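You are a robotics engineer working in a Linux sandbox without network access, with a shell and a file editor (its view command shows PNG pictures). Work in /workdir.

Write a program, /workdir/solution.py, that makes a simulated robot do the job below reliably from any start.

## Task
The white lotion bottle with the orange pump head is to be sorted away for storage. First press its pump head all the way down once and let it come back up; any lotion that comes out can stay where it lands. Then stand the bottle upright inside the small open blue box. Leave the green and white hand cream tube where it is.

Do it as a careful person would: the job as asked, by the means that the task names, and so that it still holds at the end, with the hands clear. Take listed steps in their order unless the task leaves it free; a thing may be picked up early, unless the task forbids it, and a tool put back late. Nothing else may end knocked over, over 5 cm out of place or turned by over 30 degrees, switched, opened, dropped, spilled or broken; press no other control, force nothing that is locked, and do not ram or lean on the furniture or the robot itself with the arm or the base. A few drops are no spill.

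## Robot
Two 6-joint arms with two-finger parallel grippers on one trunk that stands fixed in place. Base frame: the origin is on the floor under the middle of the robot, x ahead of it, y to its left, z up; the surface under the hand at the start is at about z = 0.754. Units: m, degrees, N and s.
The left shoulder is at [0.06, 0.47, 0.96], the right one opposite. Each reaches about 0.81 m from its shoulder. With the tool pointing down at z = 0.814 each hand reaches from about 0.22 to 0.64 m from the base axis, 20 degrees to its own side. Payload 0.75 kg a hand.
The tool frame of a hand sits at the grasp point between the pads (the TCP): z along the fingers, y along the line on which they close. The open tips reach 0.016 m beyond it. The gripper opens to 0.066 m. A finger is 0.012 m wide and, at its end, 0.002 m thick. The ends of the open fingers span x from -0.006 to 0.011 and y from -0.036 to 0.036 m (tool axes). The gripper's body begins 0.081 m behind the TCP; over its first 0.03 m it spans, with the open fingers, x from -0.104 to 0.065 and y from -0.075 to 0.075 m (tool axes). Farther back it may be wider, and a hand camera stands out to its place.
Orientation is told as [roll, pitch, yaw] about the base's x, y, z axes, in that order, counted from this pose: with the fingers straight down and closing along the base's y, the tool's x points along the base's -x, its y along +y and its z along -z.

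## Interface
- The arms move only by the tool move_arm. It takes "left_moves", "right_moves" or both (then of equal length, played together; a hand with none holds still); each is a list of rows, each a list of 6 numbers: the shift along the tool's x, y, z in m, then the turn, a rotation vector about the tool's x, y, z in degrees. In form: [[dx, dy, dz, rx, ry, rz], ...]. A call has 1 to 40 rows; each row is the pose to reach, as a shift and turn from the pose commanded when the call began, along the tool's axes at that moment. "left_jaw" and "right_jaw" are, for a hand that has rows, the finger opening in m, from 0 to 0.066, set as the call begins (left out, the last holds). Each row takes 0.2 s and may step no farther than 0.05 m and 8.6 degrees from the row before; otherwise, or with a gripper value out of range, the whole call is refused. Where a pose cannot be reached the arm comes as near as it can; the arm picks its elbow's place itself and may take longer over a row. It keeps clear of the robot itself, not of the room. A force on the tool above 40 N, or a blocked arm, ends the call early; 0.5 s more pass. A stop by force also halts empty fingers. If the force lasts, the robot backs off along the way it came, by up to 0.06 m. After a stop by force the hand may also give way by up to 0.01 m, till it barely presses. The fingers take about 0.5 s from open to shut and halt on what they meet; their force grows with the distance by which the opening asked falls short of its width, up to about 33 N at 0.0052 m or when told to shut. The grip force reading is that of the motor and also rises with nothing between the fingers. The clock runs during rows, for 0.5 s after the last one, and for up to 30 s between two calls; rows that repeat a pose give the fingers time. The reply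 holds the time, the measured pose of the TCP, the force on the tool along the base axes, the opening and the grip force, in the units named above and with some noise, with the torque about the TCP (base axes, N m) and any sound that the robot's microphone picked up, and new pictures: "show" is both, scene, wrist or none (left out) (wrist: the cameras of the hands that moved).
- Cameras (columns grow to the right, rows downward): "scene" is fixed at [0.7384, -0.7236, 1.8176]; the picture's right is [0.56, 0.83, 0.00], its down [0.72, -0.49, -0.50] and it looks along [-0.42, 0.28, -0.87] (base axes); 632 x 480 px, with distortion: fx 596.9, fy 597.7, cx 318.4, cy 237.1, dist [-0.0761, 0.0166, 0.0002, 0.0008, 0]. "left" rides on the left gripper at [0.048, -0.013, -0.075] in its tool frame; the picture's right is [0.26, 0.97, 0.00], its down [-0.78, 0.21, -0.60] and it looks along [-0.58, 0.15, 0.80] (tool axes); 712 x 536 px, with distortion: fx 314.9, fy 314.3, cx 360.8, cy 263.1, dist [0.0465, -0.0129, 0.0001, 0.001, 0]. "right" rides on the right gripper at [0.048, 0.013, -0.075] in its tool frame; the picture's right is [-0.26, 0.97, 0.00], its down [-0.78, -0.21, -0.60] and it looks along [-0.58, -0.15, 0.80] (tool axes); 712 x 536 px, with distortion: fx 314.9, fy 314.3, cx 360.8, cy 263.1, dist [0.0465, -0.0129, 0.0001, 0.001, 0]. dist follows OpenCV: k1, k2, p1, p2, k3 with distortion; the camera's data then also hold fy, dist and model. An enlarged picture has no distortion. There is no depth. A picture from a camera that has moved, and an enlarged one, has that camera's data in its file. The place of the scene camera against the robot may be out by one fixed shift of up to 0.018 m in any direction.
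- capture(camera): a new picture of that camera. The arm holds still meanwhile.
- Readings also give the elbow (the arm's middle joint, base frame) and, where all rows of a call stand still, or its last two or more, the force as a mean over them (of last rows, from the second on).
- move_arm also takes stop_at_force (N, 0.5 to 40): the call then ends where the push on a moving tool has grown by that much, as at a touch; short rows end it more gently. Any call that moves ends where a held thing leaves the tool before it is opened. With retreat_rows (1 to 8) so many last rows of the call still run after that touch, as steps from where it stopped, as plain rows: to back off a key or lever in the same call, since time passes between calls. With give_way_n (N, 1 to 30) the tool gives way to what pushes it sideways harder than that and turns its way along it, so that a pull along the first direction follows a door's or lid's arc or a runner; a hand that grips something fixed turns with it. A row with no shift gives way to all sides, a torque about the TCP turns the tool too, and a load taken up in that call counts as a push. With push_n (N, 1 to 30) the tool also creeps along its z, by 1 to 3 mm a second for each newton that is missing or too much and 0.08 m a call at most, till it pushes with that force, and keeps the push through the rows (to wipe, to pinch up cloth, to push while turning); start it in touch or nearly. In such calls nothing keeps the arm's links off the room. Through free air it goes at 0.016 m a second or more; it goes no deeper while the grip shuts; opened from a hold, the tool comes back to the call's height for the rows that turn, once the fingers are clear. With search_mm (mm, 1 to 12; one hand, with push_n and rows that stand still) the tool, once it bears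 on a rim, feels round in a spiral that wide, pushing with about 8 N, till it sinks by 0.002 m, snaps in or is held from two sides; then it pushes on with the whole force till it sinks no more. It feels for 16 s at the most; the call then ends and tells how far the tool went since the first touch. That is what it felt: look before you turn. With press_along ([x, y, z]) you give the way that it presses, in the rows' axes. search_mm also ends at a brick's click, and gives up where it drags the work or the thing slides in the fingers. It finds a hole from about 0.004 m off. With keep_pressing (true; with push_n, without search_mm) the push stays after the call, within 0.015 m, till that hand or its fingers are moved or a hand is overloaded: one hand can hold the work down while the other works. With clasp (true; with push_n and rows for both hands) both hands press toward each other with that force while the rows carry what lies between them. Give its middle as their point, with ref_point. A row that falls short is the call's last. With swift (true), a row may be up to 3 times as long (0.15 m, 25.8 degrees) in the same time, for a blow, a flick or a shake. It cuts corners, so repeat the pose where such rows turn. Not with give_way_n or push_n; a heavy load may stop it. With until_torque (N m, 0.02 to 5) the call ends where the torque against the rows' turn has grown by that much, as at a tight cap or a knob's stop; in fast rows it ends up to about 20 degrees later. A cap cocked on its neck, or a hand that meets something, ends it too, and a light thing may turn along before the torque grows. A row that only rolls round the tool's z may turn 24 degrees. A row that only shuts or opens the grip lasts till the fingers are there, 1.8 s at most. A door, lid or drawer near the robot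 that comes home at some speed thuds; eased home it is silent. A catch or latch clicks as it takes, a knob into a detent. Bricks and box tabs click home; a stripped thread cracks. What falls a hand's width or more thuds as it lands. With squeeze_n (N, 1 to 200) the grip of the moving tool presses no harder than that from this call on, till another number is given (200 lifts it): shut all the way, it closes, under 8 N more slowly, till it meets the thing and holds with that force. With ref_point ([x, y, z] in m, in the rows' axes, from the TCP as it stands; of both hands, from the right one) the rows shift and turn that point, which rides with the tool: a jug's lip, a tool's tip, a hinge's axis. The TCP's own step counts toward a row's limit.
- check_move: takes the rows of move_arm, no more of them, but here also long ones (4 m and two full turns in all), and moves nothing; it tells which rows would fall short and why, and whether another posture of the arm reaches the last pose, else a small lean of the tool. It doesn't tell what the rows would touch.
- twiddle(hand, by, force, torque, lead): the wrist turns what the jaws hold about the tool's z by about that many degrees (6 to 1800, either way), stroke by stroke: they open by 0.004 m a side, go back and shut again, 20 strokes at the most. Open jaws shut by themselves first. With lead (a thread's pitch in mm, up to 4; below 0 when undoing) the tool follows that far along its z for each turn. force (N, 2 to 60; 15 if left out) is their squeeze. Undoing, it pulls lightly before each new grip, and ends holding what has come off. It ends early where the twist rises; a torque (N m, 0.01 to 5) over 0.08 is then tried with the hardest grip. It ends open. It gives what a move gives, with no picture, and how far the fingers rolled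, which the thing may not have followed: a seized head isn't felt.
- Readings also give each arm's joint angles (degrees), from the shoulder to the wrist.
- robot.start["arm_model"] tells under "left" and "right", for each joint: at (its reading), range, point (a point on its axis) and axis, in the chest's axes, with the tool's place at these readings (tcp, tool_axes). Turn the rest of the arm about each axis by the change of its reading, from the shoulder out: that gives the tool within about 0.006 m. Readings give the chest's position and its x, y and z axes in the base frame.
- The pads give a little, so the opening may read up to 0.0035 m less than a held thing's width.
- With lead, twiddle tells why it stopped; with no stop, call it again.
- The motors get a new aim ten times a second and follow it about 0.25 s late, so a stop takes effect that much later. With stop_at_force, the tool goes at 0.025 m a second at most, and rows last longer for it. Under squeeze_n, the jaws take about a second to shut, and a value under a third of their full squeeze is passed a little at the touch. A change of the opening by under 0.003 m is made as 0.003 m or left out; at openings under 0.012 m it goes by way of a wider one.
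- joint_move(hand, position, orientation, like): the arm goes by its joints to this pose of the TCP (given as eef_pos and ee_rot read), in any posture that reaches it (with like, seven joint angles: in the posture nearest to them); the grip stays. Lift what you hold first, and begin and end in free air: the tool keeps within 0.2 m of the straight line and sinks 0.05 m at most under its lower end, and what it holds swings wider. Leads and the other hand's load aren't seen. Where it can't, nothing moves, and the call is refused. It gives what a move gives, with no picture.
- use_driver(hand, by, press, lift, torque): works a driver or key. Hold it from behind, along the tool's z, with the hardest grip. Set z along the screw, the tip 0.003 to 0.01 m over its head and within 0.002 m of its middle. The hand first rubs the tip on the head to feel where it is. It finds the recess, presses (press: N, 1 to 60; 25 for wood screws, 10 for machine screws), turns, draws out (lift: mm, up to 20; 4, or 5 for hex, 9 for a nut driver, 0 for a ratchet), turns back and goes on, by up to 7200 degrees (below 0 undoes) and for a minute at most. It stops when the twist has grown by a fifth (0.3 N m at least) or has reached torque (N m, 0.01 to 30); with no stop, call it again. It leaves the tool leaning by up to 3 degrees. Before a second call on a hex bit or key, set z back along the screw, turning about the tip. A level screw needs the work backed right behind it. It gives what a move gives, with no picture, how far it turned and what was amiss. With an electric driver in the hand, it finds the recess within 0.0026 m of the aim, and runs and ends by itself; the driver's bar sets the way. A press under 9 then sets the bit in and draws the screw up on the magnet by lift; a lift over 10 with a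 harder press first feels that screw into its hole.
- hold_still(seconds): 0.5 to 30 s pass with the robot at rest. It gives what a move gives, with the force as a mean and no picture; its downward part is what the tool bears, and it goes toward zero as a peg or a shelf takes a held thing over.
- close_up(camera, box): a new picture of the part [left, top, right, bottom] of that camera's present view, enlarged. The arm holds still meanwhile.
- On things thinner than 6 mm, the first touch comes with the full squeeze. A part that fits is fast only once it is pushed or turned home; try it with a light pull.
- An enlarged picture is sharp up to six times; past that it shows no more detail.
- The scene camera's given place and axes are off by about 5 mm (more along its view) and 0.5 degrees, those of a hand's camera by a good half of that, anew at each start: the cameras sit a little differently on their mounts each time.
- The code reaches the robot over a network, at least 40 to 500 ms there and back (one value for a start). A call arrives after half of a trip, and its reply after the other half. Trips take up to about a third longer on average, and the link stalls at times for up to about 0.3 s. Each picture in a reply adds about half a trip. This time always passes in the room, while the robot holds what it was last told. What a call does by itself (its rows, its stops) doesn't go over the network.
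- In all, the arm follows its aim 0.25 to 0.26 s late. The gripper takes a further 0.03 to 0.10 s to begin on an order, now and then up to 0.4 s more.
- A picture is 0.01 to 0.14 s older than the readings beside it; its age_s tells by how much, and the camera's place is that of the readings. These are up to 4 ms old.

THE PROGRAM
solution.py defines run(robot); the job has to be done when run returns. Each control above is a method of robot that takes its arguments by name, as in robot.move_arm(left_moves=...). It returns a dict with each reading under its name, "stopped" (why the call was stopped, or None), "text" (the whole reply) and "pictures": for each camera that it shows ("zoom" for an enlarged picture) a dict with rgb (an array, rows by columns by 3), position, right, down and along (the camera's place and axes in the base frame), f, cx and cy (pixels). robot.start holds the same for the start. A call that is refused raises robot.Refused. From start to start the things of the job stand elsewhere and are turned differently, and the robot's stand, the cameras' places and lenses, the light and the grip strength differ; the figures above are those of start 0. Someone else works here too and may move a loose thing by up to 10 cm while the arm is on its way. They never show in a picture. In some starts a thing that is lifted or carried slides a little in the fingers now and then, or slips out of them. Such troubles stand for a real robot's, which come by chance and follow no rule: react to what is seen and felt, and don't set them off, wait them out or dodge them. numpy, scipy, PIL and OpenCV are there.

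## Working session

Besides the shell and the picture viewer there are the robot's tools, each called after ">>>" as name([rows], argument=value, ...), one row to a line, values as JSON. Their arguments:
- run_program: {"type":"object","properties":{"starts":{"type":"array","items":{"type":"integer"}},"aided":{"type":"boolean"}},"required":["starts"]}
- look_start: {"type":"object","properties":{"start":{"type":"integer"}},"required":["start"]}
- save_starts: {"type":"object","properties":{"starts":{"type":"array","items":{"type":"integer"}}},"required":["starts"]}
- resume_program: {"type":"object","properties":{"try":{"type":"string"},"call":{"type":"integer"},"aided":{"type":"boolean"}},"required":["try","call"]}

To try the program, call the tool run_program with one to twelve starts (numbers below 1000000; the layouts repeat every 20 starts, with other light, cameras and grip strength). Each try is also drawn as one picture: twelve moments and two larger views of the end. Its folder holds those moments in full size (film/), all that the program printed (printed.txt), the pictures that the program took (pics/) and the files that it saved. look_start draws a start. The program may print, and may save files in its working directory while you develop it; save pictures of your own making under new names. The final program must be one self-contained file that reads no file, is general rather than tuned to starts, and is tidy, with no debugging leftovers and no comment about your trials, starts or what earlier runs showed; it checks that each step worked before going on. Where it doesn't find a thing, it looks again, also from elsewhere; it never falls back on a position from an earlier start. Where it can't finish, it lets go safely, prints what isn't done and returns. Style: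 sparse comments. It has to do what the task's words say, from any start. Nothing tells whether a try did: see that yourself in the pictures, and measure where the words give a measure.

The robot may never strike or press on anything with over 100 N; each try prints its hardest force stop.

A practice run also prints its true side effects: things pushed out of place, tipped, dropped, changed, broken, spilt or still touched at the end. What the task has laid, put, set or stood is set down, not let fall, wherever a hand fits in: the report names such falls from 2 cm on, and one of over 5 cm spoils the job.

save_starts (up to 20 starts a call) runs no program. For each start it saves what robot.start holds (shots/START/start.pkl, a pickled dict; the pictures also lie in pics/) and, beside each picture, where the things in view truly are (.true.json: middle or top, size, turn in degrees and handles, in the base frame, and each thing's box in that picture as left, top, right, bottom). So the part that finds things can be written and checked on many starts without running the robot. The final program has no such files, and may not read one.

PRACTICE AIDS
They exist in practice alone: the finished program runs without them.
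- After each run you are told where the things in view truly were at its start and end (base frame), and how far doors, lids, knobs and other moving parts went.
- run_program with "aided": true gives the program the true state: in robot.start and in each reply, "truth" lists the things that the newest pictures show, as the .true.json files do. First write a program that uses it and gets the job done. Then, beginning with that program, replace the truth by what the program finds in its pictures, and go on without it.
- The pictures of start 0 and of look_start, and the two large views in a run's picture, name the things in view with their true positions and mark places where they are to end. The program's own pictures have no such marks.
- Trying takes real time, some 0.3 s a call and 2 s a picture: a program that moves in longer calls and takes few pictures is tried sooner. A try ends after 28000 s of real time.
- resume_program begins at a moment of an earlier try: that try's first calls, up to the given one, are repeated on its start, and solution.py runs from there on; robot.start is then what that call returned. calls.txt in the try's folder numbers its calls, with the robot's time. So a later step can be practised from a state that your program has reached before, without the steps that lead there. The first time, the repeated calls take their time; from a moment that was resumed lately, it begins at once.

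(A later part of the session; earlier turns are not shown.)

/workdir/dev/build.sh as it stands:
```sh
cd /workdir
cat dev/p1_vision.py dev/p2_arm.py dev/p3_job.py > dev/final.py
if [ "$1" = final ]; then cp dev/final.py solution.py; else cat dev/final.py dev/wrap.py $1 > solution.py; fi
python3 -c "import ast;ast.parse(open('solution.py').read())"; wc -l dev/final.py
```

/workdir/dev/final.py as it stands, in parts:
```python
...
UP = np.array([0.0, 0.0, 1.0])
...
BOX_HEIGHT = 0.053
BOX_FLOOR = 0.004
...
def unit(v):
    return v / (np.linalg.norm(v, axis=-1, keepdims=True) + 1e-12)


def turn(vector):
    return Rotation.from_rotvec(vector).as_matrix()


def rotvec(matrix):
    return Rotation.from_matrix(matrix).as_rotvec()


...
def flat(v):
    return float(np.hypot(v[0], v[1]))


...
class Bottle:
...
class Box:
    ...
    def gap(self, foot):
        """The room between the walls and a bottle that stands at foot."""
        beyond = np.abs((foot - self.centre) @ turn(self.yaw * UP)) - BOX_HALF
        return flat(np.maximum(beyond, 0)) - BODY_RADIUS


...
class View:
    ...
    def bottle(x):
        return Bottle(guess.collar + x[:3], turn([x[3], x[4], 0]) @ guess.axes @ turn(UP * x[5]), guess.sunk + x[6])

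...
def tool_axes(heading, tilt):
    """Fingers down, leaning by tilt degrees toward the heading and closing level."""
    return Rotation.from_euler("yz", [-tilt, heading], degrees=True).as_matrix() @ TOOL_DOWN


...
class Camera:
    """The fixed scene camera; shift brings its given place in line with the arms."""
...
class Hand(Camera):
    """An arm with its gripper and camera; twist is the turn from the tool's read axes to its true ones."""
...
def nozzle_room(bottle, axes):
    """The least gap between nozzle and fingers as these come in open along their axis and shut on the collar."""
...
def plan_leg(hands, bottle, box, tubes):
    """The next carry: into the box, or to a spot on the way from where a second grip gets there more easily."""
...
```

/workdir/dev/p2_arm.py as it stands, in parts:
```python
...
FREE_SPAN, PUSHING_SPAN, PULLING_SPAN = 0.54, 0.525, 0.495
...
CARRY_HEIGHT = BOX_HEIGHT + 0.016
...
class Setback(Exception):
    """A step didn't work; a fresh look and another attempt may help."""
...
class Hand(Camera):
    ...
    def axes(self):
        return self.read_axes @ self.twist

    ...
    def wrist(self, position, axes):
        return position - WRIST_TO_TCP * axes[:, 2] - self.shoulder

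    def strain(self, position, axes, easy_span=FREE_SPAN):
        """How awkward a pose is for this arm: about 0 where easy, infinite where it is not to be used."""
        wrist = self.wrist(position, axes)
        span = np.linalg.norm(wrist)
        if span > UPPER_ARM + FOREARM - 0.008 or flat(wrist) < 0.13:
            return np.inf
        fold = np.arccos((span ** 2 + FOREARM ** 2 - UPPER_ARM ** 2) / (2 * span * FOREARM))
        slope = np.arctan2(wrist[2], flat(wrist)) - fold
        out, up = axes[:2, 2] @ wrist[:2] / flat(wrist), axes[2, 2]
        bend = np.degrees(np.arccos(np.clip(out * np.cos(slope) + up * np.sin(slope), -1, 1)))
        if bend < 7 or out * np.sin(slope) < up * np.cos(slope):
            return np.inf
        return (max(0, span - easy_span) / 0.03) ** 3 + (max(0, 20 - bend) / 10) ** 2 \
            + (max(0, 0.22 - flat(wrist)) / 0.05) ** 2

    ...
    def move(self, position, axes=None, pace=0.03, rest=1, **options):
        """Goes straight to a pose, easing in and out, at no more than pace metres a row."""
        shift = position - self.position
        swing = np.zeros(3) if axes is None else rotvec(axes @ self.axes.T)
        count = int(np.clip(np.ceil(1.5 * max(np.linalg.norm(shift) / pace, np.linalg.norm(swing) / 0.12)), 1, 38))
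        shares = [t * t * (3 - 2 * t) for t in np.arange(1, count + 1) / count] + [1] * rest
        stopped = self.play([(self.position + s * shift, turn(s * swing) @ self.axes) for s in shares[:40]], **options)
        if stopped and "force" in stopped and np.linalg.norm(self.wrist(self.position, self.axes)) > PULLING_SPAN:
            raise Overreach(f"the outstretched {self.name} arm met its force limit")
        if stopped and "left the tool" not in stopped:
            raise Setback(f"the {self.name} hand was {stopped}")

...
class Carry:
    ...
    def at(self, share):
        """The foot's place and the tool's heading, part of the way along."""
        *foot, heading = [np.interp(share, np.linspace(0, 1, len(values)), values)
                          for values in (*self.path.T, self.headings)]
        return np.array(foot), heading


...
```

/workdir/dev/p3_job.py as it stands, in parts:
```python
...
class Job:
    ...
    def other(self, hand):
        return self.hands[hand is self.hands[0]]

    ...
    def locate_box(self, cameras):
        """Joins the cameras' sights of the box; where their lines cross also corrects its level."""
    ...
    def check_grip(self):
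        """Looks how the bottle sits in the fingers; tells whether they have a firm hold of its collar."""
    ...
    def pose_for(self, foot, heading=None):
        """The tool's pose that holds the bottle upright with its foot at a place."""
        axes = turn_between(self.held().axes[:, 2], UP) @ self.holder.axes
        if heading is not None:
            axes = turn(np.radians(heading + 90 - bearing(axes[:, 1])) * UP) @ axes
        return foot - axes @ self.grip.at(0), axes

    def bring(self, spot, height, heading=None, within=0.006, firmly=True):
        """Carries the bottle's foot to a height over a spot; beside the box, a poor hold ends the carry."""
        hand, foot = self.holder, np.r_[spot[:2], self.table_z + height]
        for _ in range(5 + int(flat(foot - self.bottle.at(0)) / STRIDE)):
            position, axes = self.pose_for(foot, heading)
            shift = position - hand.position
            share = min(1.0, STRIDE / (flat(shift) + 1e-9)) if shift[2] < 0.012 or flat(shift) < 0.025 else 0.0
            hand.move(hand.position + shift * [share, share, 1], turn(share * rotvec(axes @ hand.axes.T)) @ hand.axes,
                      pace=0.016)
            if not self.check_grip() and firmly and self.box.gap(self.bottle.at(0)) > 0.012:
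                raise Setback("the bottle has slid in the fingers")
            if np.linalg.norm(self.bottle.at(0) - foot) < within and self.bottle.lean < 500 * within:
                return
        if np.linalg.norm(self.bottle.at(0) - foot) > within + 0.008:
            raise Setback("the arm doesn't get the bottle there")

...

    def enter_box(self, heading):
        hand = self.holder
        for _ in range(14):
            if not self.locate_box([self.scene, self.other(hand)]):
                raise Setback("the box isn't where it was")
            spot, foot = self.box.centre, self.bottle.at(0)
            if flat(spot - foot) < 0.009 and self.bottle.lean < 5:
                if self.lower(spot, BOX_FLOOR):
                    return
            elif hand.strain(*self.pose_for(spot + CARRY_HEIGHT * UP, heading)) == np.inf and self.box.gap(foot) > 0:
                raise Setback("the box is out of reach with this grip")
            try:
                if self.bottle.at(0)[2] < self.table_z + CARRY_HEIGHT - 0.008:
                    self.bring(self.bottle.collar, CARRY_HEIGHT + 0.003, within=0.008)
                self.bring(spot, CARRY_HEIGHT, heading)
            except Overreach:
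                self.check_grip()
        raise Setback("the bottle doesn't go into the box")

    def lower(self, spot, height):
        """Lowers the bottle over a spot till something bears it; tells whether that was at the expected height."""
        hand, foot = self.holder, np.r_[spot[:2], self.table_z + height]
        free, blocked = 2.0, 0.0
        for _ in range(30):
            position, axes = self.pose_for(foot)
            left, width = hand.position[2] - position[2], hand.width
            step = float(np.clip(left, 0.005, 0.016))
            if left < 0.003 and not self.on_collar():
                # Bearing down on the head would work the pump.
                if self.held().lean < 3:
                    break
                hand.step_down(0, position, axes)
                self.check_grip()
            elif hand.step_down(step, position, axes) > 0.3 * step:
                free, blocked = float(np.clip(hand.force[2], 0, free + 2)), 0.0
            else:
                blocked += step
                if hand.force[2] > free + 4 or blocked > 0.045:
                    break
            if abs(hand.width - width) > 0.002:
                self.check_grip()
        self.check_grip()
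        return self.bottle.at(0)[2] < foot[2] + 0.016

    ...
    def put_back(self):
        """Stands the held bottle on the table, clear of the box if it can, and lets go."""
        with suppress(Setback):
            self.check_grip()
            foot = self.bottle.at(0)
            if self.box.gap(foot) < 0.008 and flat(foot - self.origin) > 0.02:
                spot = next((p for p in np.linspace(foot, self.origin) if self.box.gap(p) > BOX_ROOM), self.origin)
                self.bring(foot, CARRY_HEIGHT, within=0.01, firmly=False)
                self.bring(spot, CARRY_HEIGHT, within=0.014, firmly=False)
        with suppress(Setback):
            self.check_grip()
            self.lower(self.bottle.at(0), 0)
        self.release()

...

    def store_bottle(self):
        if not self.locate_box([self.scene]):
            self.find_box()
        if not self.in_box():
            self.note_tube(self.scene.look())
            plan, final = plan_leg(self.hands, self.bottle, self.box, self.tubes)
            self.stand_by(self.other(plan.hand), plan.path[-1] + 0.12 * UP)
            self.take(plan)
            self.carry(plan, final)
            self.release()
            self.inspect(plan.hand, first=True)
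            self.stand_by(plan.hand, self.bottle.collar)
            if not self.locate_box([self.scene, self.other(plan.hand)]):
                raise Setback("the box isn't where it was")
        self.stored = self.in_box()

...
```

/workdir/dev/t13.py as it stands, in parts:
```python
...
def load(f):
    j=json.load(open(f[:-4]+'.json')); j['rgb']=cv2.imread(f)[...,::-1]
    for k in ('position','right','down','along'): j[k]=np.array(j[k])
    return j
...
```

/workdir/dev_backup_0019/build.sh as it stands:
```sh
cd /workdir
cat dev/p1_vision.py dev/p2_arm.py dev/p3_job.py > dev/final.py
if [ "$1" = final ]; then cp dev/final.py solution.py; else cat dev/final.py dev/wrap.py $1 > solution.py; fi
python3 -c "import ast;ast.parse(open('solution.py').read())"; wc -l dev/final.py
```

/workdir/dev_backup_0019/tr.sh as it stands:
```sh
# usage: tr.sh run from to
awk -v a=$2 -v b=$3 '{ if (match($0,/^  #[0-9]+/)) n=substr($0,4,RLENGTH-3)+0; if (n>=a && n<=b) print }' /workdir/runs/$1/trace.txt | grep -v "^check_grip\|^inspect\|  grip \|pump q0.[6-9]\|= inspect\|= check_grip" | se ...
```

```bash
cd /workdir && python3 - <<'EOF'
p='dev/p2_arm.py'
s=open(p).read()
s=s.replace('''    def strain(self, position, axes, easy_span=FREE_SPAN):
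''','''    def outstretched(self, position, axes):
        return np.linalg.norm(self.wrist(position, axes)) > PULLING_SPAN

    def strain(self, position, axes, easy_span=FREE_SPAN):
''')
s=s.replace('''"force" in stopped and np.linalg.norm(self.wrist(self.position, self.axes)) > PULLING_SPAN:''','''"force" in stopped and self.outstretched(self.position, self.axes):''')
open(p,'w').write(s)
p='dev/p3_job.py'
s=open(p).read()
old='''            hand.move(hand.position + shift * [share, share, 1], turn(share * rotvec(axes @ hand.axes.T)) @ hand.axes,
                      pace=0.016)
'''
new='''            step = shift * [share, share, 1]
            if height > BOX_HEIGHT and flat(step) > 0.02 and hand.outstretched(position, axes):
                # Stay short: far out, the loaded arm can push but hardly pull back.
                step += 0.18 * flat(step) * unit((hand.shoulder - position) * [1, 1, 0])
            hand.move(hand.position + step, turn(share * rotvec(axes @ hand.axes.T)) @ hand.axes, pace=0.016)
'''
assert old in s; s=s.replace(old,new)
a=s.index("    def enter_box("); b=s.index("    def lower(")
s=s[:a]+'''    def enter_box(self, heading):
        hand = self.holder
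        for _ in range(14):
            if not self.locate_box([self.scene, self.other(hand)]):
                raise Setback("the box isn't where it was")
            spot, foot = self.box.centre, self.bottle.at(0)
            if self.box.gap(foot) > 0 and hand.strain(*self.pose_for(spot + CARRY_HEIGHT * UP, heading)) == np.inf:
                raise Setback("the box is out of reach with this grip")
            try:
                centred = flat(spot - foot) < 0.009 and self.bottle.lean < 5
                if (centred or self.below_rim()) and self.lower(spot, BOX_FLOOR):
                    return
                if self.bottle.at(0)[2] < self.table_z + CARRY_HEIGHT - 0.008:
                    self.bring(self.bottle.collar, CARRY_HEIGHT + 0.003, within=0.008)
                self.bring(spot, CARRY_HEIGHT, heading)
            except Overreach:
                self.check_grip()
        raise Setback("the bottle doesn't go into the box")

'''+s[b:]
s=s.replace('''    def store_bottle(self):
''','''    def below_rim(self):
        foot = self.bottle.at(0)
        return flat(foot - self.box.centre) < 0.025 and foot[2] < self.table_z + BOX_HEIGHT - 0.02

    def store_bottle(self):
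''')
old="if self.box.gap(foot) < 0.008 and flat(foot - self.origin) > 0.02:"
assert old in s
s=s.replace(old,"if self.box.gap(foot) < 0.008 and flat(foot - self.origin) > 0.02 and not self.below_rim():")
open(p,'w').write(s)
EOF
sh dev/build.sh
```

```text
1234 dev/final.py
```

>>> run_program(starts=[21818,15212,43,8606,1234,119,3101,47], aided=true)

```text
start 21818: the program ran to its end; ended at 162 s after 176 calls; force stops 1, the hardest at 40 N; side effects: none; picture: runs/027_start21818/film.png
truly, at the start (base frame, m): body lotion pump bottle pump middle [0.424, 0.174, 0.947], slid to -0.0 (shut 0.0, open 0.013); body lotion pump bottle middle [0.43, 0.181, 0.837], turned 50.0 degrees; card box top [0.609, -0.038, 0.753], turned 139.0 degrees; hand cream tube middle [0.428, 0.312, 0.819], turned -46.0 degrees
truly, at the end (base frame, m): body lotion pump bottle pump middle [0.601, -0.036, 0.951], slid to -0.0 (shut 0.0, open 0.013); body lotion pump bottle middle [0.61, -0.031, 0.841], turned 35.0 degrees; card box top [0.609, -0.038, 0.753], turned 139.0 degrees; hand cream tube middle [0.428, 0.312, 0.819], turned -46.0 degrees
truly, parts that move: body lotion pump bottle pump slides from 0 (shut) to 13 (open) mm: -0 at the start, -0 to 13 on the way, -0 at the end; binder clip jaw turns from 0 (shut) to 40 (open) degrees: -0 at the start, -0 to -0 on the way, -0 at the end
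maxF 38 cpu 14 presses 1 presslean 1.7 lean 4.5 later sunk 0.0 rim [-5.6  7. ] final [ 1.   7.  -0.3]

start 15212: the program ran to its end; ended at 154 s after 143 calls; force stops 0; side effects: none; picture: runs/027_start15212/film.png
truly, at the start (base frame, m): body lotion pump bottle pump middle [0.436, 0.23, 0.954], slid to -0.0 (shut 0.0, open 0.013); body lotion pump bottle middle [0.426, 0.232, 0.844], turned 169.0 degrees; card box top [0.468, -0.115, 0.76], turned -44.0 degrees; hand cream tube middle [0.283, 0.289, 0.826], turned -50.0 degrees; gift box middle [0.468, -0.115, 0.782], turned -44.0 degrees
truly, at the end (base frame, m): body lotion pump bottle pump middle [0.477, -0.115, 0.958], slid to -0.0 (shut 0.0, open 0.013); body lotion pump bottle middle [0.467, -0.115, 0.848], turned -176.0 degrees; hand cream tube middle [0.283, 0.289, 0.826], turned -50.0 degrees; gift box middle [0.468, -0.115, 0.782], turned -44.0 degrees
truly, parts that move: body lotion pump bottle pump slides from 0 (shut) to 13 (open) mm: -0 at the start, -0 to 13 on the way, -0 at the end
maxF 36 cpu 10 presses 1 presslean 1.8 lean 3.5 later sunk 0.0 rim [ 1.7 -0.9] final [-1.   0.  -0.3]

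start 43: the program ran to its end; ended at 127 s after 124 calls; force stops 0; side effects: none; picture: runs/027_start43/film.png
truly, at the start (base frame, m): body lotion pump bottle pump middle [0.411, 0.098, 0.95], slid to -0.0 (shut 0.0, open 0.013); body lotion pump bottle middle [0.415, 0.089, 0.84], turned -65.0 degrees; card box top [0.577, 0.01, 0.756], turned -128.0 degrees; hand cream tube middle [0.279, 0.253, 0.822], turned -44.0 degrees
truly, at the end (base frame, m): body lotion pump bottle pump middle [0.569, 0.013, 0.954], slid to -0.0 (shut 0.0, open 0.013); body lotion pump bottle middle [0.576, 0.006, 0.844], turned -45.0 degrees; hand cream tube middle [0.279, 0.253, 0.822], turned -44.0 degrees
truly, parts that move: body lotion pump bottle pump slides from 0 (shut) to 13 (open) mm: -0 at the start, -0 to 13 on the way, -0 at the end; binder clip jaw turns from 0 (shut) to 40 (open) degrees: -0 at the start, -0 to -0 on the way, -0 at the end
maxF 33 cpu 8 presses 1 presslean 1.2 lean 5.0 later sunk 0.0 rim [-2.7 -4.7] final [-1.  -4.  -0.3]

start 8606: the program ran to its end; ended at 132 s after 117 calls; force stops 0; side effects: none; picture: runs/027_start8606/film.png
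truly, at the start (base frame, m): body lotion pump bottle pump middle [0.387, 0.109, 0.941], slid to -0.0 (shut 0.0, open 0.013); body lotion pump bottle middle [0.395, 0.115, 0.831], turned 40.0 degrees; card box top [0.495, -0.061, 0.747], turned -11.0 degrees; hand cream tube middle [0.27, 0.118, 0.813], turned -45.0 degrees; gift box middle [0.495, -0.061, 0.769], turned -11.0 degrees
truly, at the end (base frame, m): body lotion pump bottle pump middle [0.49, -0.071, 0.945], slid to -0.0 (shut 0.0, open 0.013); body lotion pump bottle middle [0.494, -0.062, 0.835], turned 64.0 degrees; hand cream tube middle [0.27, 0.118, 0.813], turned -45.0 degrees
truly, parts that move: body lotion pump bottle pump slides from 0 (shut) to 13 (open) mm: -0 at the start, -0 to 13 on the way, -0 at the end; binder clip jaw turns from 0 (shut) to 40 (open) degrees: -0 at the start, -0 to -0 on the way, -0 at the end
maxF 36 cpu 8 presses 1 presslean 1.6 lean 3.6 later sunk 0.0 rim [-2. -1.] final [-1.  -1.  -0.3]

start 1234: the program ran to its end; ended at 379 s after 356 calls; force stops 2, the hardest at 40 N; side effects: none; picture: runs/027_start1234/film.png
truly, at the start (base frame, m): body lotion pump bottle pump middle [0.561, 0.219, 0.944], slid to -0.0 (shut 0.0, open 0.013); body lotion pump bottle middle [0.567, 0.211, 0.834], turned -56.0 degrees; card box top [0.591, -0.112, 0.75], turned 101.0 degrees; white plastic pouch middle [0.256, 0.602, 0.752]; clear tape middle [0.299, 0.551, 0.755]
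truly, at the end (base frame, m): body lotion pump bottle pump middle [0.588, -0.102, 0.948], slid to -0.0 (shut 0.0, open 0.013); body lotion pump bottle middle [0.592, -0.111, 0.838], turned -68.0 degrees; card box top [0.591, -0.113, 0.75], turned 101.0 degrees; hand cream tube middle [0.455, 0.241, 0.816], turned -49.0 degrees
truly, parts that move: body lotion pump bottle pump slides from 0 (shut) to 13 (open) mm: -0 at the start, -0 to 13 on the way, -0 at the end; binder clip jaw turns from 0 (shut) to 40 (open) degrees: -0 at the start, -0 to -0 on the way, -0 at the end
Trying again: the outstretched right arm met its force limit
Trying again: the outstretched right arm met its force limit
maxF 34 cpu 20 presses 1 presslean 1.4 lean 2.1 later sunk 0.0 rim [2.9 2.9] final [ 1.   2.  -0.3]

start 119: the program ran to its end; ended at 178 s after 133 calls; force stops 0; side effects: none; picture: runs/027_start119/film.png
truly, at the start (base frame, m): body lotion pump bottle pump middle [0.389, -0.761, 0.957], slid to -0.0 (shut 0.0, open 0.013); body lotion pump bottle middle [0.392, -0.77, 0.847], turned -71.0 degrees; card box top [0.28, -1.045, 0.762], turned 56.0 degrees
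truly, at the end (base frame, m): body lotion pump bottle pump middle [0.282, -1.037, 0.961], slid to -0.0 (shut 0.0, open 0.013); body lotion pump bottle middle [0.281, -1.047, 0.851], turned -92.0 degrees; card box top [0.28, -1.045, 0.762], turned 56.0 degrees
truly, parts that move: body lotion pump bottle pump slides from 0 (shut) to 13 (open) mm: -0 at the start, -0 to 13 on the way, -0 at the end; binder clip jaw turns from 0 (shut) to 40 (open) degrees: -0 at the start, -0 to -0 on the way, -0 at the end
maxF 36 cpu 10 presses 1 presslean 1.6 lean 3.2 later sunk 0.0 rim [ 1.6 -1.1] final [ 1.  -2.   0.2]

start 3101: the program ran to its end; ended at 115 s after 132 calls; force stops 0; side effects: none; picture: runs/027_start3101/film.png
truly, at the start (base frame, m): body lotion pump bottle pump middle [0.365, 0.04, 0.94], slid to -0.0 (shut 0.0, open 0.013); body lotion pump bottle middle [0.359, 0.048, 0.83], turned 128.0 degrees; card box top [0.549, 0.0, 0.745], turned -25.0 degrees; hand cream tube middle [0.305, 0.154, 0.811], turned -51.0 degrees
truly, at the end (base frame, m): body lotion pump bottle pump middle [0.557, -0.005, 0.944], slid to -0.0 (shut 0.0, open 0.013); body lotion pump bottle middle [0.548, -0.002, 0.834], turned 158.0 degrees; card box top [0.549, 0.0, 0.745], turned -25.0 degrees; hand cream tube middle [0.305, 0.154, 0.811], turned -51.0 degrees
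truly, parts that move: body lotion pump bottle pump slides from 0 (shut) to 13 (open) mm: -0 at the start, -0 to 13 on the way, -0 at the end; binder clip jaw turns from 0 (shut) to 40 (open) degrees: -0 at the start, -0 to -0 on the way, -0 at the end
maxF 37 cpu 8 presses 1 presslean 2.4 lean 2.9 later sunk 0.0 rim [ 4.7 -5.9] final [-1.  -2.   0.2]

start 47: the program ran to its end; ended at 186 s after 163 calls; force stops 0; side effects: none; picture: runs/027_start47/film.png
truly, at the start (base frame, m): body lotion pump bottle pump middle [0.432, 0.136, 0.955], slid to -0.0 (shut 0.0, open 0.013); body lotion pump bottle middle [0.432, 0.146, 0.845], turned 90.0 degrees; card box top [0.63, -0.065, 0.761], turned -162.0 degrees; hand cream tube middle [0.412, 0.291, 0.827], turned -44.0 degrees
truly, at the end (base frame, m): body lotion pump bottle pump middle [0.625, -0.073, 0.959], slid to -0.0 (shut 0.0, open 0.013); body lotion pump bottle middle [0.629, -0.064, 0.849], turned 64.0 degrees; hand cream tube middle [0.412, 0.291, 0.827], turned -44.0 degrees
truly, parts that move: body lotion pump bottle pump slides from 0 (shut) to 13 (open) mm: -0 at the start, -0 to 13 on the way, -0 at the end; binder clip jaw turns from 0 (shut) to 40 (open) degrees: -0 at the start, -0 to -0 on the way, -0 at the end
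maxF 32 cpu 12 presses 1 presslean 1.6 lean 2.4 later sunk 0.0 rim [-0.   0.9] final [-1.   1.  -0.3]
```

```bash
cd /workdir && python3 dev/t19.py 027
```

```text
8
571 027_start15212 end 571 dr [-136. -131.  -92.  -55.  -18.   -2.   -1.] z [47. 74. 97. 72. 70. 70. 63.] j20 F36
561 027_start21818 end 561 dr [-33. -17.  10.  26.] z [69. 90. 88. 72.] j19 F30
557 027_start43 end 557 dr [-121. -117.  -70.  -31.   -2.] z [ 48.  76. 100.  73.  72.] j27 F32
554 027_start8606 end 554 dr [-156. -147.  -99.  -58.  -13.   -1.] z [44. 70. 88. 67. 66. 65.] j25 F30
547 027_start47 end 547 dr [-42. -36. -29.  -6.   3.] z [64. 71. 73. 89. 68.] j30 F26
545 027_start3101 end 545 dr [-116. -107. -108.  -76.  -37.   -5.    4.] z [47. 80. 78. 83. 71. 70. 70.] j22 F28
526 027_start119 end 526 dr [-95. -88. -61. -33.  -8.  -2.] z [44. 70. 89. 66. 66. 66.] j41 F25
509 027_start1234 end 497 dr [20.  0. -8. -4. -1. -3.] z [67. 72. 69. 76. 75. 65.] j19 F25
```

```bash
cd /workdir && f() { sed "s/stopped in row \([0-9]*\) ([a-z]* hand): the/STOP\1/; s/on the tool passed its l[a-z]*//; s/\['foot-box/fb/; s/'\]//; s/ sunk -*0.0$//; s/  */ /g; s/w 0.03[0-9]* [0-9.]* //" | cut -c1-150; }; grep " F \|^take\|^!! [ct]" runs/027_start1234/trace.txt | grep -B2 "stopped\|^take" | f | head -32; cat > dev/t20.py <<'EOF'
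import sys,pickle; sys.path.insert(0,'dev')
from final import *
class Rb: pass
r=Rb(); r.start=pickle.load(open('shots/14/start.pkl','rb')); hands=[Hand(r,'left'),Hand(r,'right')]
box=Box(np.array([.591,-.112,.746]),np.radians(11),1); tubes=[np.array([.455,.241,.746])]
for x,y in ((.552,.025),(.545,.02),(.53,.01),(.52,-.01)):
    b=Bottle(np.array([x,y,.911]),turn(UP*np.radians(129)))
    p,fin=plan_leg(hands,b,box,tubes); ax=tool_axes(p.headings[0],p.tilt)
    print(x,y,'gap %.3f'%box.gap(b.at(0)),fin,p.hand.name,p.tilt,p.headings[[0,-1]].round(),'cost %.1f room %.1f span %.3f'%(p.cost,1000*nozzle_room(b,ax),np.linalg.norm(p.hand.wrist(b.collar+CARRY_HEIGHT*UP,ax))))
EOF
python3 dev/t20.py
```

```text
 #60 68.6 l 3 [ 553.2 218.7 1010.6] [ -2.2 -30.1 -23.7] F [ 3.3 -1.1 -6.9] w 0.0659 0.1 j1,52 | [566. 211. 910.7] lean 0.0
 #66 73.1 r 4 [ 267.2 -257.7 1109.1] [ 0.3 -33.1 45.4] F [-7.2 -4.8 -9.2] w 0.0659 0.0 j0,63 | [566. 211. 910.7] lean 0.0
take left tilt 45 heads [-47.1 -42.2] cost 0.8
--
 #125 135.2 l 2 [ 282.6 275.5 1112.9] [ -3.7 -35.4 -39.2] F [-2.9 1.2 1.7] w 0.0659 0.0 j5,61 | [556. 27. 910.7] lean 0.0
 #132 139.0 l 2 [ 271.9 256.4 1109.1] [ -3.3 -36.9 -43.3] F [1.2 2.6 7. ] w 0.0659 0.0 j4,58 | [556. 27. 910.7] lean 0.0
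take right tilt 60 heads [45.6 14.1] cost 12.8
--
 #150 162.3 r 3 [553.4 21. 910.9] [ -9.4 -54.6 55. ] F [ -0.1 0.1 -15.7] j-6,14 fb [-36.1 133.3 -2.2] | [555.6 24.3 912.7] lean 1.1
 #152 164.1 r 3 [554.8 22.2 915.7] [ -9.3 -54.6 54.8] F [ 6. 7. -19.9] j-6,15 fb [-34.7 134.3 2.3] | [557.1 25.3 917.2] lean 1.1
 #154 166.1 r 3 [554.5 23. 916.5] [ -8.7 -54.9 53.9] F [ 1.7 0.5 -0.1] j-7,15 STOP3 force fb [-35.9 137.1 3.3] | [556.7 26.7 918.2] lean 0.8
--
 #176 190.8 r 14 [ 304.9 -304.2 1105.5] [ -3.5 -21.2 40.2] F [ 0.3 2.6 -7.1] w 0.0659 0.0 j-2,75 | [555. 26. 910.7] lean 0.0
 #182 194.3 l 3 [ 263.3 247.3 1103.1] [ -2.8 -35.8 -46.1] F [ 3.7 -5.1 8.2] w 0.0659 0.0 j4,58 | [555. 26. 910.7] lean 0.0
take right tilt 65 heads [55.6 74.3] cost 8.6
--
 #204 221.5 r 3 [550.5 20.9 910.8] [ -9.8 -59.7 65.1] F [ 3. 3.7 -14.5] j61,12 fb [-37.9 132.2 -3.2] | [554.7 23.9 911.7] lean 1.4
 #206 223.2 r 3 [551.1 23.9 916.3] [-10. -60.3 65.7] F [ 13.2 11.6 -20.7] j61,12 fb [-36.9 137.1 2.3] | [555.7 26.7 917.2] lean 0.8
 #208 224.9 r 3 [551. 23.9 917.2] [-10.5 -60.6 66.4] F [-2.1 -1.8 -1. ] j63,12 STOP3 force fb [-36. 138.1 2.8] | [555. 27.7 917.7] lean 0.5
--
 #231 250.1 r 14 [ 307.6 -301.9 1109.1] [ -3.3 -19.7 40.4] F [ 0.7 2.4 -8.5] w 0.0659 0.1 j-2,77 | [557. 26. 910.7] lean 0.0
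 #236 253.6 r 5 [ 272.2 -257.7 1111. ] [ -5.5 -29.9 51.4] F [8.3 7. 8.2] w 0.0659 0.1 j-4,66 | [557. 26. 910.7] lean 0.0
take left tilt 60 heads [-49.9 -65.1] cost 1.6
--
 #290 310.3 r 5 [ 305. -306.3 1107.2] [ -2.3 -18.8 39.6] F [-7.3 -3.2 -9.3] w 0.0659 0.0 j-0,78 | [527. -2. 910.7] lean 0.0
 #295 313.0 l 2 [ 267.7 251.8 1104.8] [ -3.3 -36.3 -44.1] F [ 4.7 -2.8 7.5] w 0.0659 0.1 j4,58 | [527. -2. 910.7] lean 0.0
take right tilt 60 heads [55.6 53.9] cost 1.5
0.552 0.025 gap 0.051 True right 60 [55. 54.] cost 3.6 room 10.1 span 0.542
0.545 0.02 gap 0.047 True right 60 [55. 54.] cost 2.3 room 10.1 span 0.534
0.53 0.01 gap 0.040 True right 60 [56. 54.] cost 1.4 room 10.2 span 0.516
0.52 -0.01 gap 0.023 True right 60 [65. 54.] cost 0.8 room 13.0 span 0.506
```

```bash
cd /workdir && cat > dev/x3.py <<'EOF'

# ---- experiment: poor scene camera ----
_run0 = _run
def _run(robot):
    global fit_pump
    f = fit_pump
    fit_pump = lambda view, *a, **k: None if view.position[2] > 1.4 else f(view, *a, **k)
    if int(abs(robot.start['left_eef_pos'][0] * 1e4)) % 2:
        print('BLIND')
        g = Camera.view
        def view(s, picture):
            v = g(s, picture)
            if s.name == 'scene': v.clear[:] = 0
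            return v
        Camera.view = view
    _run0(robot)
EOF
sh dev/build.sh dev/x3.py
```

```text
1234 dev/final.py
```

>>> run_program(starts=[119,106,109,102], aided=true)

```text
start 119: the program ran to its end; ended at 918 s after 700 calls; force stops 0; side effects: lotion tipped; lotion was dropped, not set down; body lotion pump bottle was let fall 7 cm into its place; picture: runs/028_start119/film.png
truly, at the start (base frame, m): body lotion pump bottle pump middle [0.389, -0.761, 0.957], slid to -0.0 (shut 0.0, open 0.013); body lotion pump bottle middle [0.392, -0.77, 0.847], turned -71.0 degrees; card box top [0.28, -1.045, 0.762], turned 56.0 degrees
truly, at the end (base frame, m): body lotion pump bottle pump middle [0.357, -1.132, 0.9], slid to -0.0 (shut 0.0, open 0.013); body lotion pump bottle middle [0.278, -1.084, 0.84], turned -100.0 degrees; card box top [0.258, -1.055, 0.762], turned 55.0 degrees
truly, parts that move: body lotion pump bottle pump slides from 0 (shut) to 13 (open) mm: -0 at the start, -0 to 13 on the way, -0 at the end; binder clip jaw turns from 0 (shut) to 40 (open) degrees: -0 at the start, -0 to -0 on the way, -0 at the end
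BLIND
Trying again: the bottle has slid in the fingers
Trying again: the bottle has slid in the fingers
Trying again: the box isn't where it was
Trying again: the box isn't where it was
Trying again: the box isn't where it was
Trying again: the box isn't where it was
Trying again: the box isn't where it was
Trying again: the box isn't where it was
Trying again: the box isn't where it was
Trying again: the bottle has slid in the fingers
Trying again: the box isn't where it was
Trying again: the bottle has moved
Stopping: the blue box is not to be seen
Not done: the bottle doesn't stand in the blue box.
maxF 37 cpu 37 presses 1 presslean 1.5 lean 60.6 later sunk 0.0 rim [0.3 9.9] final [-42.9  16.2  34.6]

start 106: the program ran to its end; ended at 121 s after 138 calls; force stops 0; side effects: none; picture: runs/028_start106/film.png
truly, at the start (base frame, m): body lotion pump bottle pump middle [0.387, 0.109, 0.942], slid to -0.0 (shut 0.0, open 0.013); body lotion pump bottle middle [0.395, 0.115, 0.832], turned 40.0 degrees; card box top [0.495, -0.061, 0.747], turned -11.0 degrees; hand cream tube middle [0.27, 0.118, 0.813], turned -45.0 degrees; gift box middle [0.495, -0.061, 0.769], turned -11.0 degrees
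truly, at the end (base frame, m): body lotion pump bottle pump middle [0.48, -0.077, 0.946], slid to -0.0 (shut 0.0, open 0.013); body lotion pump bottle middle [0.487, -0.07, 0.836], turned 50.0 degrees; card box top [0.495, -0.061, 0.747], turned -11.0 degrees; hand cream tube middle [0.27, 0.118, 0.813], turned -45.0 degrees
truly, parts that move: body lotion pump bottle pump slides from 0 (shut) to 13 (open) mm: -0 at the start, -0 to 13 on the way, -0 at the end
maxF 31 cpu 8 presses 1 presslean 1.6 lean 2.6 later sunk 0.0 rim [-10.  -11.6] final [-8.  -9.   0.2]

start 109: the program ran to its end; ended at 108 s after 132 calls; force stops 0; side effects: none; picture: runs/028_start109/film.png
truly, at the start (base frame, m): body lotion pump bottle pump middle [0.446, 0.204, 0.953], slid to -0.0 (shut 0.0, open 0.013); body lotion pump bottle middle [0.456, 0.204, 0.843], turned 5.0 degrees; card box top [0.463, -0.057, 0.758], turned 87.0 degrees; hand cream tube middle [0.311, 0.217, 0.824], turned -46.0 degrees; gift box middle [0.463, -0.057, 0.78], turned 87.0 degrees
truly, at the end (base frame, m): body lotion pump bottle pump middle [0.456, -0.052, 0.957], slid to -0.0 (shut 0.0, open 0.013); body lotion pump bottle middle [0.465, -0.057, 0.847], turned -34.0 degrees; card box top [0.463, -0.057, 0.758], turned 87.0 degrees; hand cream tube middle [0.311, 0.217, 0.824], turned -46.0 degrees
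truly, parts that move: body lotion pump bottle pump slides from 0 (shut) to 13 (open) mm: -0 at the start, -0 to 13 on the way, -0 at the end; binder clip jaw turns from 0 (shut) to 40 (open) degrees: -0 at the start, -0 to -0 on the way, -0 at the end
maxF 33 cpu 8 presses 1 presslean 1.3 lean 3.6 later sunk 0.0 rim [ 0.3 -1.1] final [2.  0.  0.2]

start 102: the program ran to its end; ended at 144 s after 161 calls; force stops 0; side effects: none; picture: runs/028_start102/film.png
truly, at the start (base frame, m): body lotion pump bottle pump middle [0.454, -0.772, 0.958], slid to -0.0 (shut 0.0, open 0.013); body lotion pump bottle middle [0.461, -0.766, 0.848], turned 44.0 degrees; card box top [0.193, -0.865, 0.763], turned -167.0 degrees; hand cream tube middle [0.579, -0.627, 0.829], turned -141.0 degrees
truly, at the end (base frame, m): body lotion pump bottle pump middle [0.186, -0.865, 0.962], slid to -0.0 (shut 0.0, open 0.013); body lotion pump bottle middle [0.194, -0.86, 0.852], turned 29.0 degrees; gift box middle [0.193, -0.865, 0.785], turned -167.0 degrees
truly, parts that move: body lotion pump bottle pump slides from 0 (shut) to 13 (open) mm: -0 at the start, -0 to 13 on the way, -0 at the end; binder clip jaw turns from 0 (shut) to 40 (open) degrees: -0 at the start, -0 to -0 on the way, -0 at the end
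BLIND
maxF 31 cpu 10 presses 1 presslean 1.7 lean 2.5 later sunk 0.0 rim [-1.9  5.8] final [1.  5.  0.2]
```

```bash
cd /workdir && f() { sed "s/stopped in row \([0-9]*\) ([a-z]* hand): the/STOP\1/; s/on the tool passed its l[a-z]*//; s/\['foot-box/fb/; s/'\]//; s/ sunk -*0.0$//; s/  */ /g; s/\[[^]]*\] F/F/; s/| \[[^]]*\]//" | cut -c1-135; }; n=$(grep -n "^!! store_bottle.*slid" runs/028_start119/trace.txt | tail -1 | cut -d: -f1); sed -n "$((n-32)),$((n+85))p" runs/028_start119/trace.txt | grep " F \|^[elpr]\|^!! s\|  grip" | grep -v "^locate" | f | head -44
```

```text
 #526 688.8 r 4 [ 312.1 -957.8 926.7] F [-7.7 15.4 0.4] w 0.0322 32.8 j-4,30 fb [42. 83. -3.8]  lean 0.0
 grip [-0.7 0.1 6.3] [-32.8 -0. -47. ]
 #528 691.7 r 6 [ 311. -956.4 933.9] F [ -2.3 5.4 -11.4] w 0.0322 33.1 j-3,36 fb [37.3 89.7 3.9]  lean 2.1
 grip [-0.8 0.2 6.6] [-32.5 -0.2 -47.2]
 #530 694.6 r 3 [ 312. -961.6 953.6] F [-1.9 2.4 -0.4] w 0.0208 32.7 j-4,34 STOP3 held thing left the tool; the comma fb [40. 85. -3.8]
 grip [19.4 0.4 24.9] [-33.2 -0.8 -46.7]
 #532 697.0 r 3 [ 312.7 -959.5 959.9] F [ -7.4 9. -10.4] w 0.0208 33.3 j-6,38 fb [36.2 88.9 2.8]  lean 1.4
 grip [19.1 0.5 25.1] [-33. -1.1 -46.8]
 #534 699.3 r 3 [ 314.4 -961.9 966. ] F [ -3. 4.2 -11.9] w 0.0208 33.0 j-6,38 fb [38.1 83.9 9.3]  lean 1.3
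 grip [19.2 0.5 25.2] [-33.3 -2.9 -46.6]
!! store_bottle Setback('the bottle has slid in the fingers')
put_back
 grip [19.2 0.5 25.2] [-33.2 -3. -46.6]
 grip [19.2 0.6 25.3] [-33.6 -3. -46.3]
lower 
 #538 703.2 r 3 [ 318.6 -961.8 961.1] F [ 7.1 -13.1 -1.3] w 0.0208 33.5 j-9,35 fb [43.4 80.4 4.4]  lean 2.9
 #539 704.7 r 3 [ 319. -958.6 956. ] F [ 5.6 -11.3 -1.1] w 0.0208 32.9 j-11,34 fb [41.4 81.6 0.1]  lean 3.7
 grip [19.2 0.5 25.3] [-33.4 -2.9 -46.4]
release
 #541 707.2 r 4 [ 318.2 -956.8 958.1] F [-0.6 -2.3 -9.5] w 0.0658 0.1 j-11,36 fb [41. 82. -3.8]  lean 0.0
 #542 709.0 r 4 [ 317.9 -951.1 978.2] F [ 9.7 -17.4 -1.8] w 0.0658 0.1 j-11,36  lean 0.0
 #543 710.3 r 2 [ 316.6 -946.9 973.7] F [ 9.8 -18.4 0. ] w 0.0658 0.1 j-11,36  lean 0.0
 #544 712.5 r 6 [ 310.7 -919.6 1013. ] F [ 8.5 -16.9 -0.8] w 0.0658 0.1 j-11,40  lean 0.0
 #546 716.6 r 12 [ 177.2 -688.6 1123.2] F [ 6.3 -8.7 5.6] w 0.0658 0.0 j8,71  lean 0.0
 #553 723.3 r 5 [ 160.7 -747.6 1116.6] F [ -1.8 9.9 -10.5] w 0.0658 0.1 j6,81  lean 0.0
 #558 727.6 l 2 [ 99.7 173.4 1118.2] F [ 1.6 -0.3 4.6] w 0.066 0.0 j4,49  lean 0.0
 #559 730.8 r 11 [ 279.7 -903.4 1012.9] F [-8. 12.7 -1.8] w 0.0658 0.1 j-8,32  lean 0.0
 #561 733.8 r 7 [ 296.2 -929.9 970.9] F [-7. 13.3 -0.4] w 0.0658 0.1 j-8,28  lean 0.0
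 #563 736.5 r 5 [ 302.4 -954.4 940.2] F [-6.8 14.3 1.3] w 0.0658 0.1 j-7,24  lean 0.0
 #565 738.8 r 3 [ 308.3 -964.8 924.6] F [-6.8 15.3 1.1] w 0.0658 0.0 j-6,23  lean 0.0
 #567 741.4 r 4 [ 308.4 -965.6 924.7] F [-8.1 16.6 0.5] w 0.0322 33.0 j-6,23 fb [42. 82. -3.3]  lean 0.0
 grip [-0.9 0.5 5.1] [-36.9 -1.2 -43.8]
 #569 744.5 r 6 [ 306.4 -963.2 928.3] F [ 0.3 2.6 -12.5] w 0.0322 33.8 j-5,28 fb [34.3 91.6 -0. ]  lean 3.0
 grip [-0.8 0.5 5. ] [-36.4 0.1 -44.3]
 #571 746.8 r 3 [ 308.3 -965.9 942.8] F [ 6.5 -10. -11.3] w 0.0322 32.4 j-4,27 fb [40.1 82.7 14.3]  lean 0.6
 grip [-0.8 0.4 4.9] [-36.4 0.4 -44.3]
enter_box 
!! store_bottle Setback("the box isn't where it was")
put_back
 grip [-0.8 0.3 5. ] [-36.5 0.7 -44.2]
```

```bash
cd /workdir && f() { sed "s/stopped in row \([0-9]*\) ([a-z]* hand): the/STOP\1/; s/on the tool passed its l[a-z]*//; s/held thing left the tool; the comma[a-z]*/LEFT/; s/\['foot-box/fb/; s/'\]//; s/ sunk -*0.0$//; s/  */ /g; s/\[[^]]*\] \[[^]]*\] F \[[^]]*\]//; s/| \[[^]]*\]//" | cut -c1-120; }; grep " F " runs/028_start119/trace.txt | grep -B2 -A3 "stopped" | f | head -14; echo ...;  grep " F \|^take\|^release\|^stand_by\|^find" runs/028_start119/trace.txt | grep -m1 -B9 -A1 "lean [1-9][0-9]" | f; echo; grep -h "left the tool" runs/01[7-9]*/trace.txt runs/02[0-7]*/trace.txt | f
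```

```text
 #121 165.6 r 5  w 0.0322 33.1 j-34,32 fb [ 77. 198.1 17.3]  lean 0.9
 #125 170.0 r 6  w 0.0322 32.9 j-30,31 fb [ 60.3 158.9 15.3]  lean 0.4
 #129 175.2 r 6  w 0.02 32.9 j-29,32 STOP6 LEFT fb [ 41.5 118. -2.6]  lean 2.1
 #134 180.3 r 4  w 0.066 0.1 j-27,33 fb [ 41.9 118. -3.2]  lean 0.5
 #135 182.1 r 4  w 0.066 0.1 j-28,34  lean 0.0
 #136 184.7 r 8  w 0.066 0.0 j-27,40  lean 0.0
--
 #159 213.5 r 4  w 0.0322 33.3 j-18,31 fb [ 42. 118. -3.3]  lean 0.0
 #161 216.4 r 6  w 0.0322 33.3 j-16,36 fb [ 34.3 125.4 3.9]  lean 2.8
 #163 219.4 r 3  w 0.0195 33.2 j-17,35 STOP3 LEFT fb [ 38.3 117.1 -3.2]  lean 1.2
 #168 224.1 r 4  w 0.066 0.0 j-16,36 fb [ 38. 116. -3.8]  lean 0.0
 #169 225.9 r 4  w 0.066 0.1 j-16,37  lean 0.0
 #170 228.2 r 7  w 0.066 0.1 j-16,43  lean 0.0
--
...
 #647 842.2 r 3  w 0.0195 33.5 j5,46 fb [ 2.1 11.6 1.3]  lean 1.7
release
 #649 844.7 r 4  w 0.066 0.3 j5,48 fb [-19.6 -5.7 1.3]  lean 1.9
 #650 846.5 r 4  w 0.066 0.0 j6,48  lean 3.1
 #651 848.1 r 3  w 0.066 0.0 j6,48  lean 4.5
 #652 849.5 r 2  w 0.066 0.1 j5,48  lean 4.3
 #653 851.6 r 6  w 0.066 0.0 j5,50  lean 4.3
find_bottle
stand_by right 
 #656 856.6 r 13  w 0.066 0.1 j-6,58  lean 60.6
find_box

 #81 92.2 l 4  w 0.0107 0.1 j55,21 STOP4 LEFT fb [-120.3 42.6 -2.4]  lean 3.6 sunk 0.1
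 #106 139.7 l 3  w 0.0 24.0 j79,31 STOP3 LEFT fb [-119.3 175.6 -3.1]  lean 2.6
 #77 68.9 l 6  w 0.0 24.4 j43,18 STOP6 LEFT fb [-117.4 53.9 2.4]  lean 12.5 sunk 0.3
 #64 58.3 r 6  w 0.0 25.1 j4,52 STOP6 LEFT fb [-44.3 150.9 -3.7]  lean 0.4
 #138 155.5 r 6  w 0.0 25.3 j69,36 STOP6 LEFT fb [-135.1 92.9 -3.7]  lean 0.6
```

```bash
cd /workdir && awk '/^  #637 /{f=1} /^  #657 /{exit} f' runs/028_start119/trace.txt | grep " F \|  grip" | sed "s/stopped in row.*comma[a-z]*/LEFT/; s/\['foot-box/fb/; s/'\]//; s/ sunk -*0.0$//; s/  */ /g" | cut -c1-170; grep "^take" runs/028_start119/trace.txt | tail -1; python3 - <<'EOF'
import glob,cv2,numpy as np,json
fs=sorted(glob.glob('/workdir/runs/028_start119/pics/*_right.png'))
k=[i for i,f in enumerate(fs) if json.load(open(f[:-3]+'json'))['position'][1]<-0.9][-1]
print(fs[k-3:k+2])
cv2.imwrite('/workdir/v/a.png',np.hstack([cv2.resize(cv2.imread(f),None,fx=.5,fy=.5,interpolation=cv2.INTER_AREA) for f in (fs[k-3],fs[k],fs[k+1])]))
EOF
```

```text
 #637 829.9 r 2 [ 265.8 -1052.2 1021.6] [ 4.3 -33.2 -72.2] F [ -8.1 26.4 -12. ] w 0.0195 33.1 j5,58 fb [-5.6 10.6 66.4] | [ 270. -1045. 993.2] lean 2.3
 grip [18.3 0.7 24.5] [-31.7 -0.9 -47.7]
 #643 835.8 r 3 [ 267. -1053.7 1011.5] [ 4.3 -33.7 -72.3] F [-0.9 -0.8 1.4] w 0.0195 32.8 j5,55 fb [-2.7 7.8 55.8] | [ 271.3 -1046.9 982.7] lean 1.7
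 #644 837.4 r 3 [ 269.4 -1051.5 995. ] [ 4.7 -33.4 -72.4] F [-0.5 -2.6 3.5] w 0.0195 33.3 j5,52 fb [ 0.3 9.9 39.3] | [ 274.3 -1044.9 966.2] lean 1.7
 #645 839.0 r 3 [ 270.2 -1050.7 978.6] [ 4.7 -33.4 -72.6] F [ 0.5 -3.6 3. ] w 0.0195 32.9 j5,49 fb [ 2.1 9.7 22.8] | [ 274.7 -1044.3 949.7] lean 1.2
 #646 840.6 r 3 [ 270.1 -1051. 962.6] [ 4.6 -33. -72.7] F [ 0.3 -3.2 3.1] w 0.0195 33.0 j5,48 fb [ 0.3 11.7 7.4] | [ 274.3 -1044.6 934.2] lean 2.1
 #647 842.2 r 3 [ 270.2 -1050.1 956.9] [ 4.6 -33. -72.7] F [ 1. -2.5 2.2] w 0.0195 33.5 j5,46 fb [ 2.1 11.6 1.3] | [ 274.7 -1044. 928.2] lean 1.7
 grip [18.1 0.8 24.7] [-31.3 -1. -48. ]
 #649 844.7 r 4 [ 269.7 -1048.4 956.8] [ 4.6 -32.2 -72.8] F [-6.1 16.2 -8.1] w 0.066 0.3 j5,48 fb [-19.6 -5.7 1.3] | [ 255. -1055.7 928.2] lean 1.9
 #650 846.5 r 4 [ 268.7 -1042.4 957.6] [ 4.7 -31.8 -72.5] F [ 8.4 -26.8 -2. ] w 0.066 0.0 j6,48 | [ 255. -1050.7 928.2] lean 3.1
 #651 848.1 r 3 [ 268. -1040.1 962.6] [ 4.9 -32. -72.7] F [ 8.3 -23.1 -5.4] w 0.066 0.0 j6,48 | [ 252.9 -1048.4 933.2] lean 4.5
 #652 849.5 r 2 [ 266.2 -1039.4 972.7] [ 4.9 -32.9 -73.2] F [ 9.1 -28. -2.5] w 0.066 0.1 j5,48 | [ 251.8 -1047.4 943.2] lean 4.3
 #653 851.6 r 6 [ 256.8 -1014.2 1014.5] [ 4.9 -33.3 -73.4] F [ 6. -17.3 -5.6] w 0.066 0.0 j5,50 | [ 241.9 -1022. 985.2] lean 4.3
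 #656 856.6 r 13 [ 143.8 -731.5 1129.1] [ -5.6 -42. -67.4] F [ 1.2 -10.1 6.3] w 0.066 0.1 j-6,58 | [ 331.9 -1122.8 877.4] lean 60.6
 #663 863.5 r 7 [ 160. -747.9 1117.7] [-20.5 -22.7 -54.7] F [-5.9 6.8 -9.6] w 0.066 0.1 j-20,74 | [ 331.9 -1122.8 877.4] lean 60.6
 #669 870.7 l 11 [ 235.4 292.8 1114.4] [ -1.1 -25.1 -46. ] F [-3.6 4. -5.6] w 0.066 0.0 j2,76 | [ 331.9 -1122.8 877.4] lean 60.6
 #672 878.5 r 27 [ 236.6 -297.3 1111.3] [-22.4 -27.5 61.2] F [-0.4 -5.3 -3.6] w 0.066 0.1 j-24,74 | [ 331.9 -1122.8 877.4] lean 60.6
 #675 885.8 r 25 [ 175.2 -701.1 1113.7] [-19.2 -20.3 -48.8] F [-5.1 9.1 -8.8] w 0.066 0.1 j-20,79 | [ 331.9 -1122.8 877.4] lean 60.6
 #681 893.0 l 11 [ 307.8 467.6 1115.9] [ -1.1 -24.5 -0.5] F [-8.3 -2.2 -8.1] w 0.066 0.1 j2,77 | [ 331.9 -1122.8 877.4] lean 60.6
 #684 898.7 r 16 [ 309.1 -475.1 1113.6] [-23.2 -28. 16.2] F [-9.1 -2.9 -8.5] w 0.066 0.0 j-25,73 | [ 331.9 -1122.8 877.4] lean 60.6
 #687 904.2 r 16 [ 156.4 -671.2 1114.7] [-19.3 -20.9 -49.9] F [-4.5 8.9 -8.8] w 0.066 0.0 j-21,83 | [ 331.9 -1122.8 877.4] lean 60.6
 #693 910.6 l 7 [ 287.9 575.4 1116.5] [ -1.1 -25.3 24.5] F [-4.2 -3.8 -6. ] w 0.066 0.0 j2,76 | [ 331.9 -1122.8 877.4] lean 60.6
 #696 914.9 r 10 [ 286.6 -579.9 1121. ] [-22.9 -29.1 -9.1] F [-2.4 -0.4 4.7] w 0.066 0.0 j-25,73 | [ 331.9 -1122.8 877.4] lean 60.6
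take right tilt 40 heads [-74. -71.] cost 0.3
['/workdir/runs/028_start119/pics/672_right.png', '/workdir/runs/028_start119/pics/674_right.png', '/workdir/runs/028_start119/pics/684_right.png', '/workdir/runs/028_start119/pics/690_right.png', '/workdir/runs/028_start119/pics/694_right.png']
```

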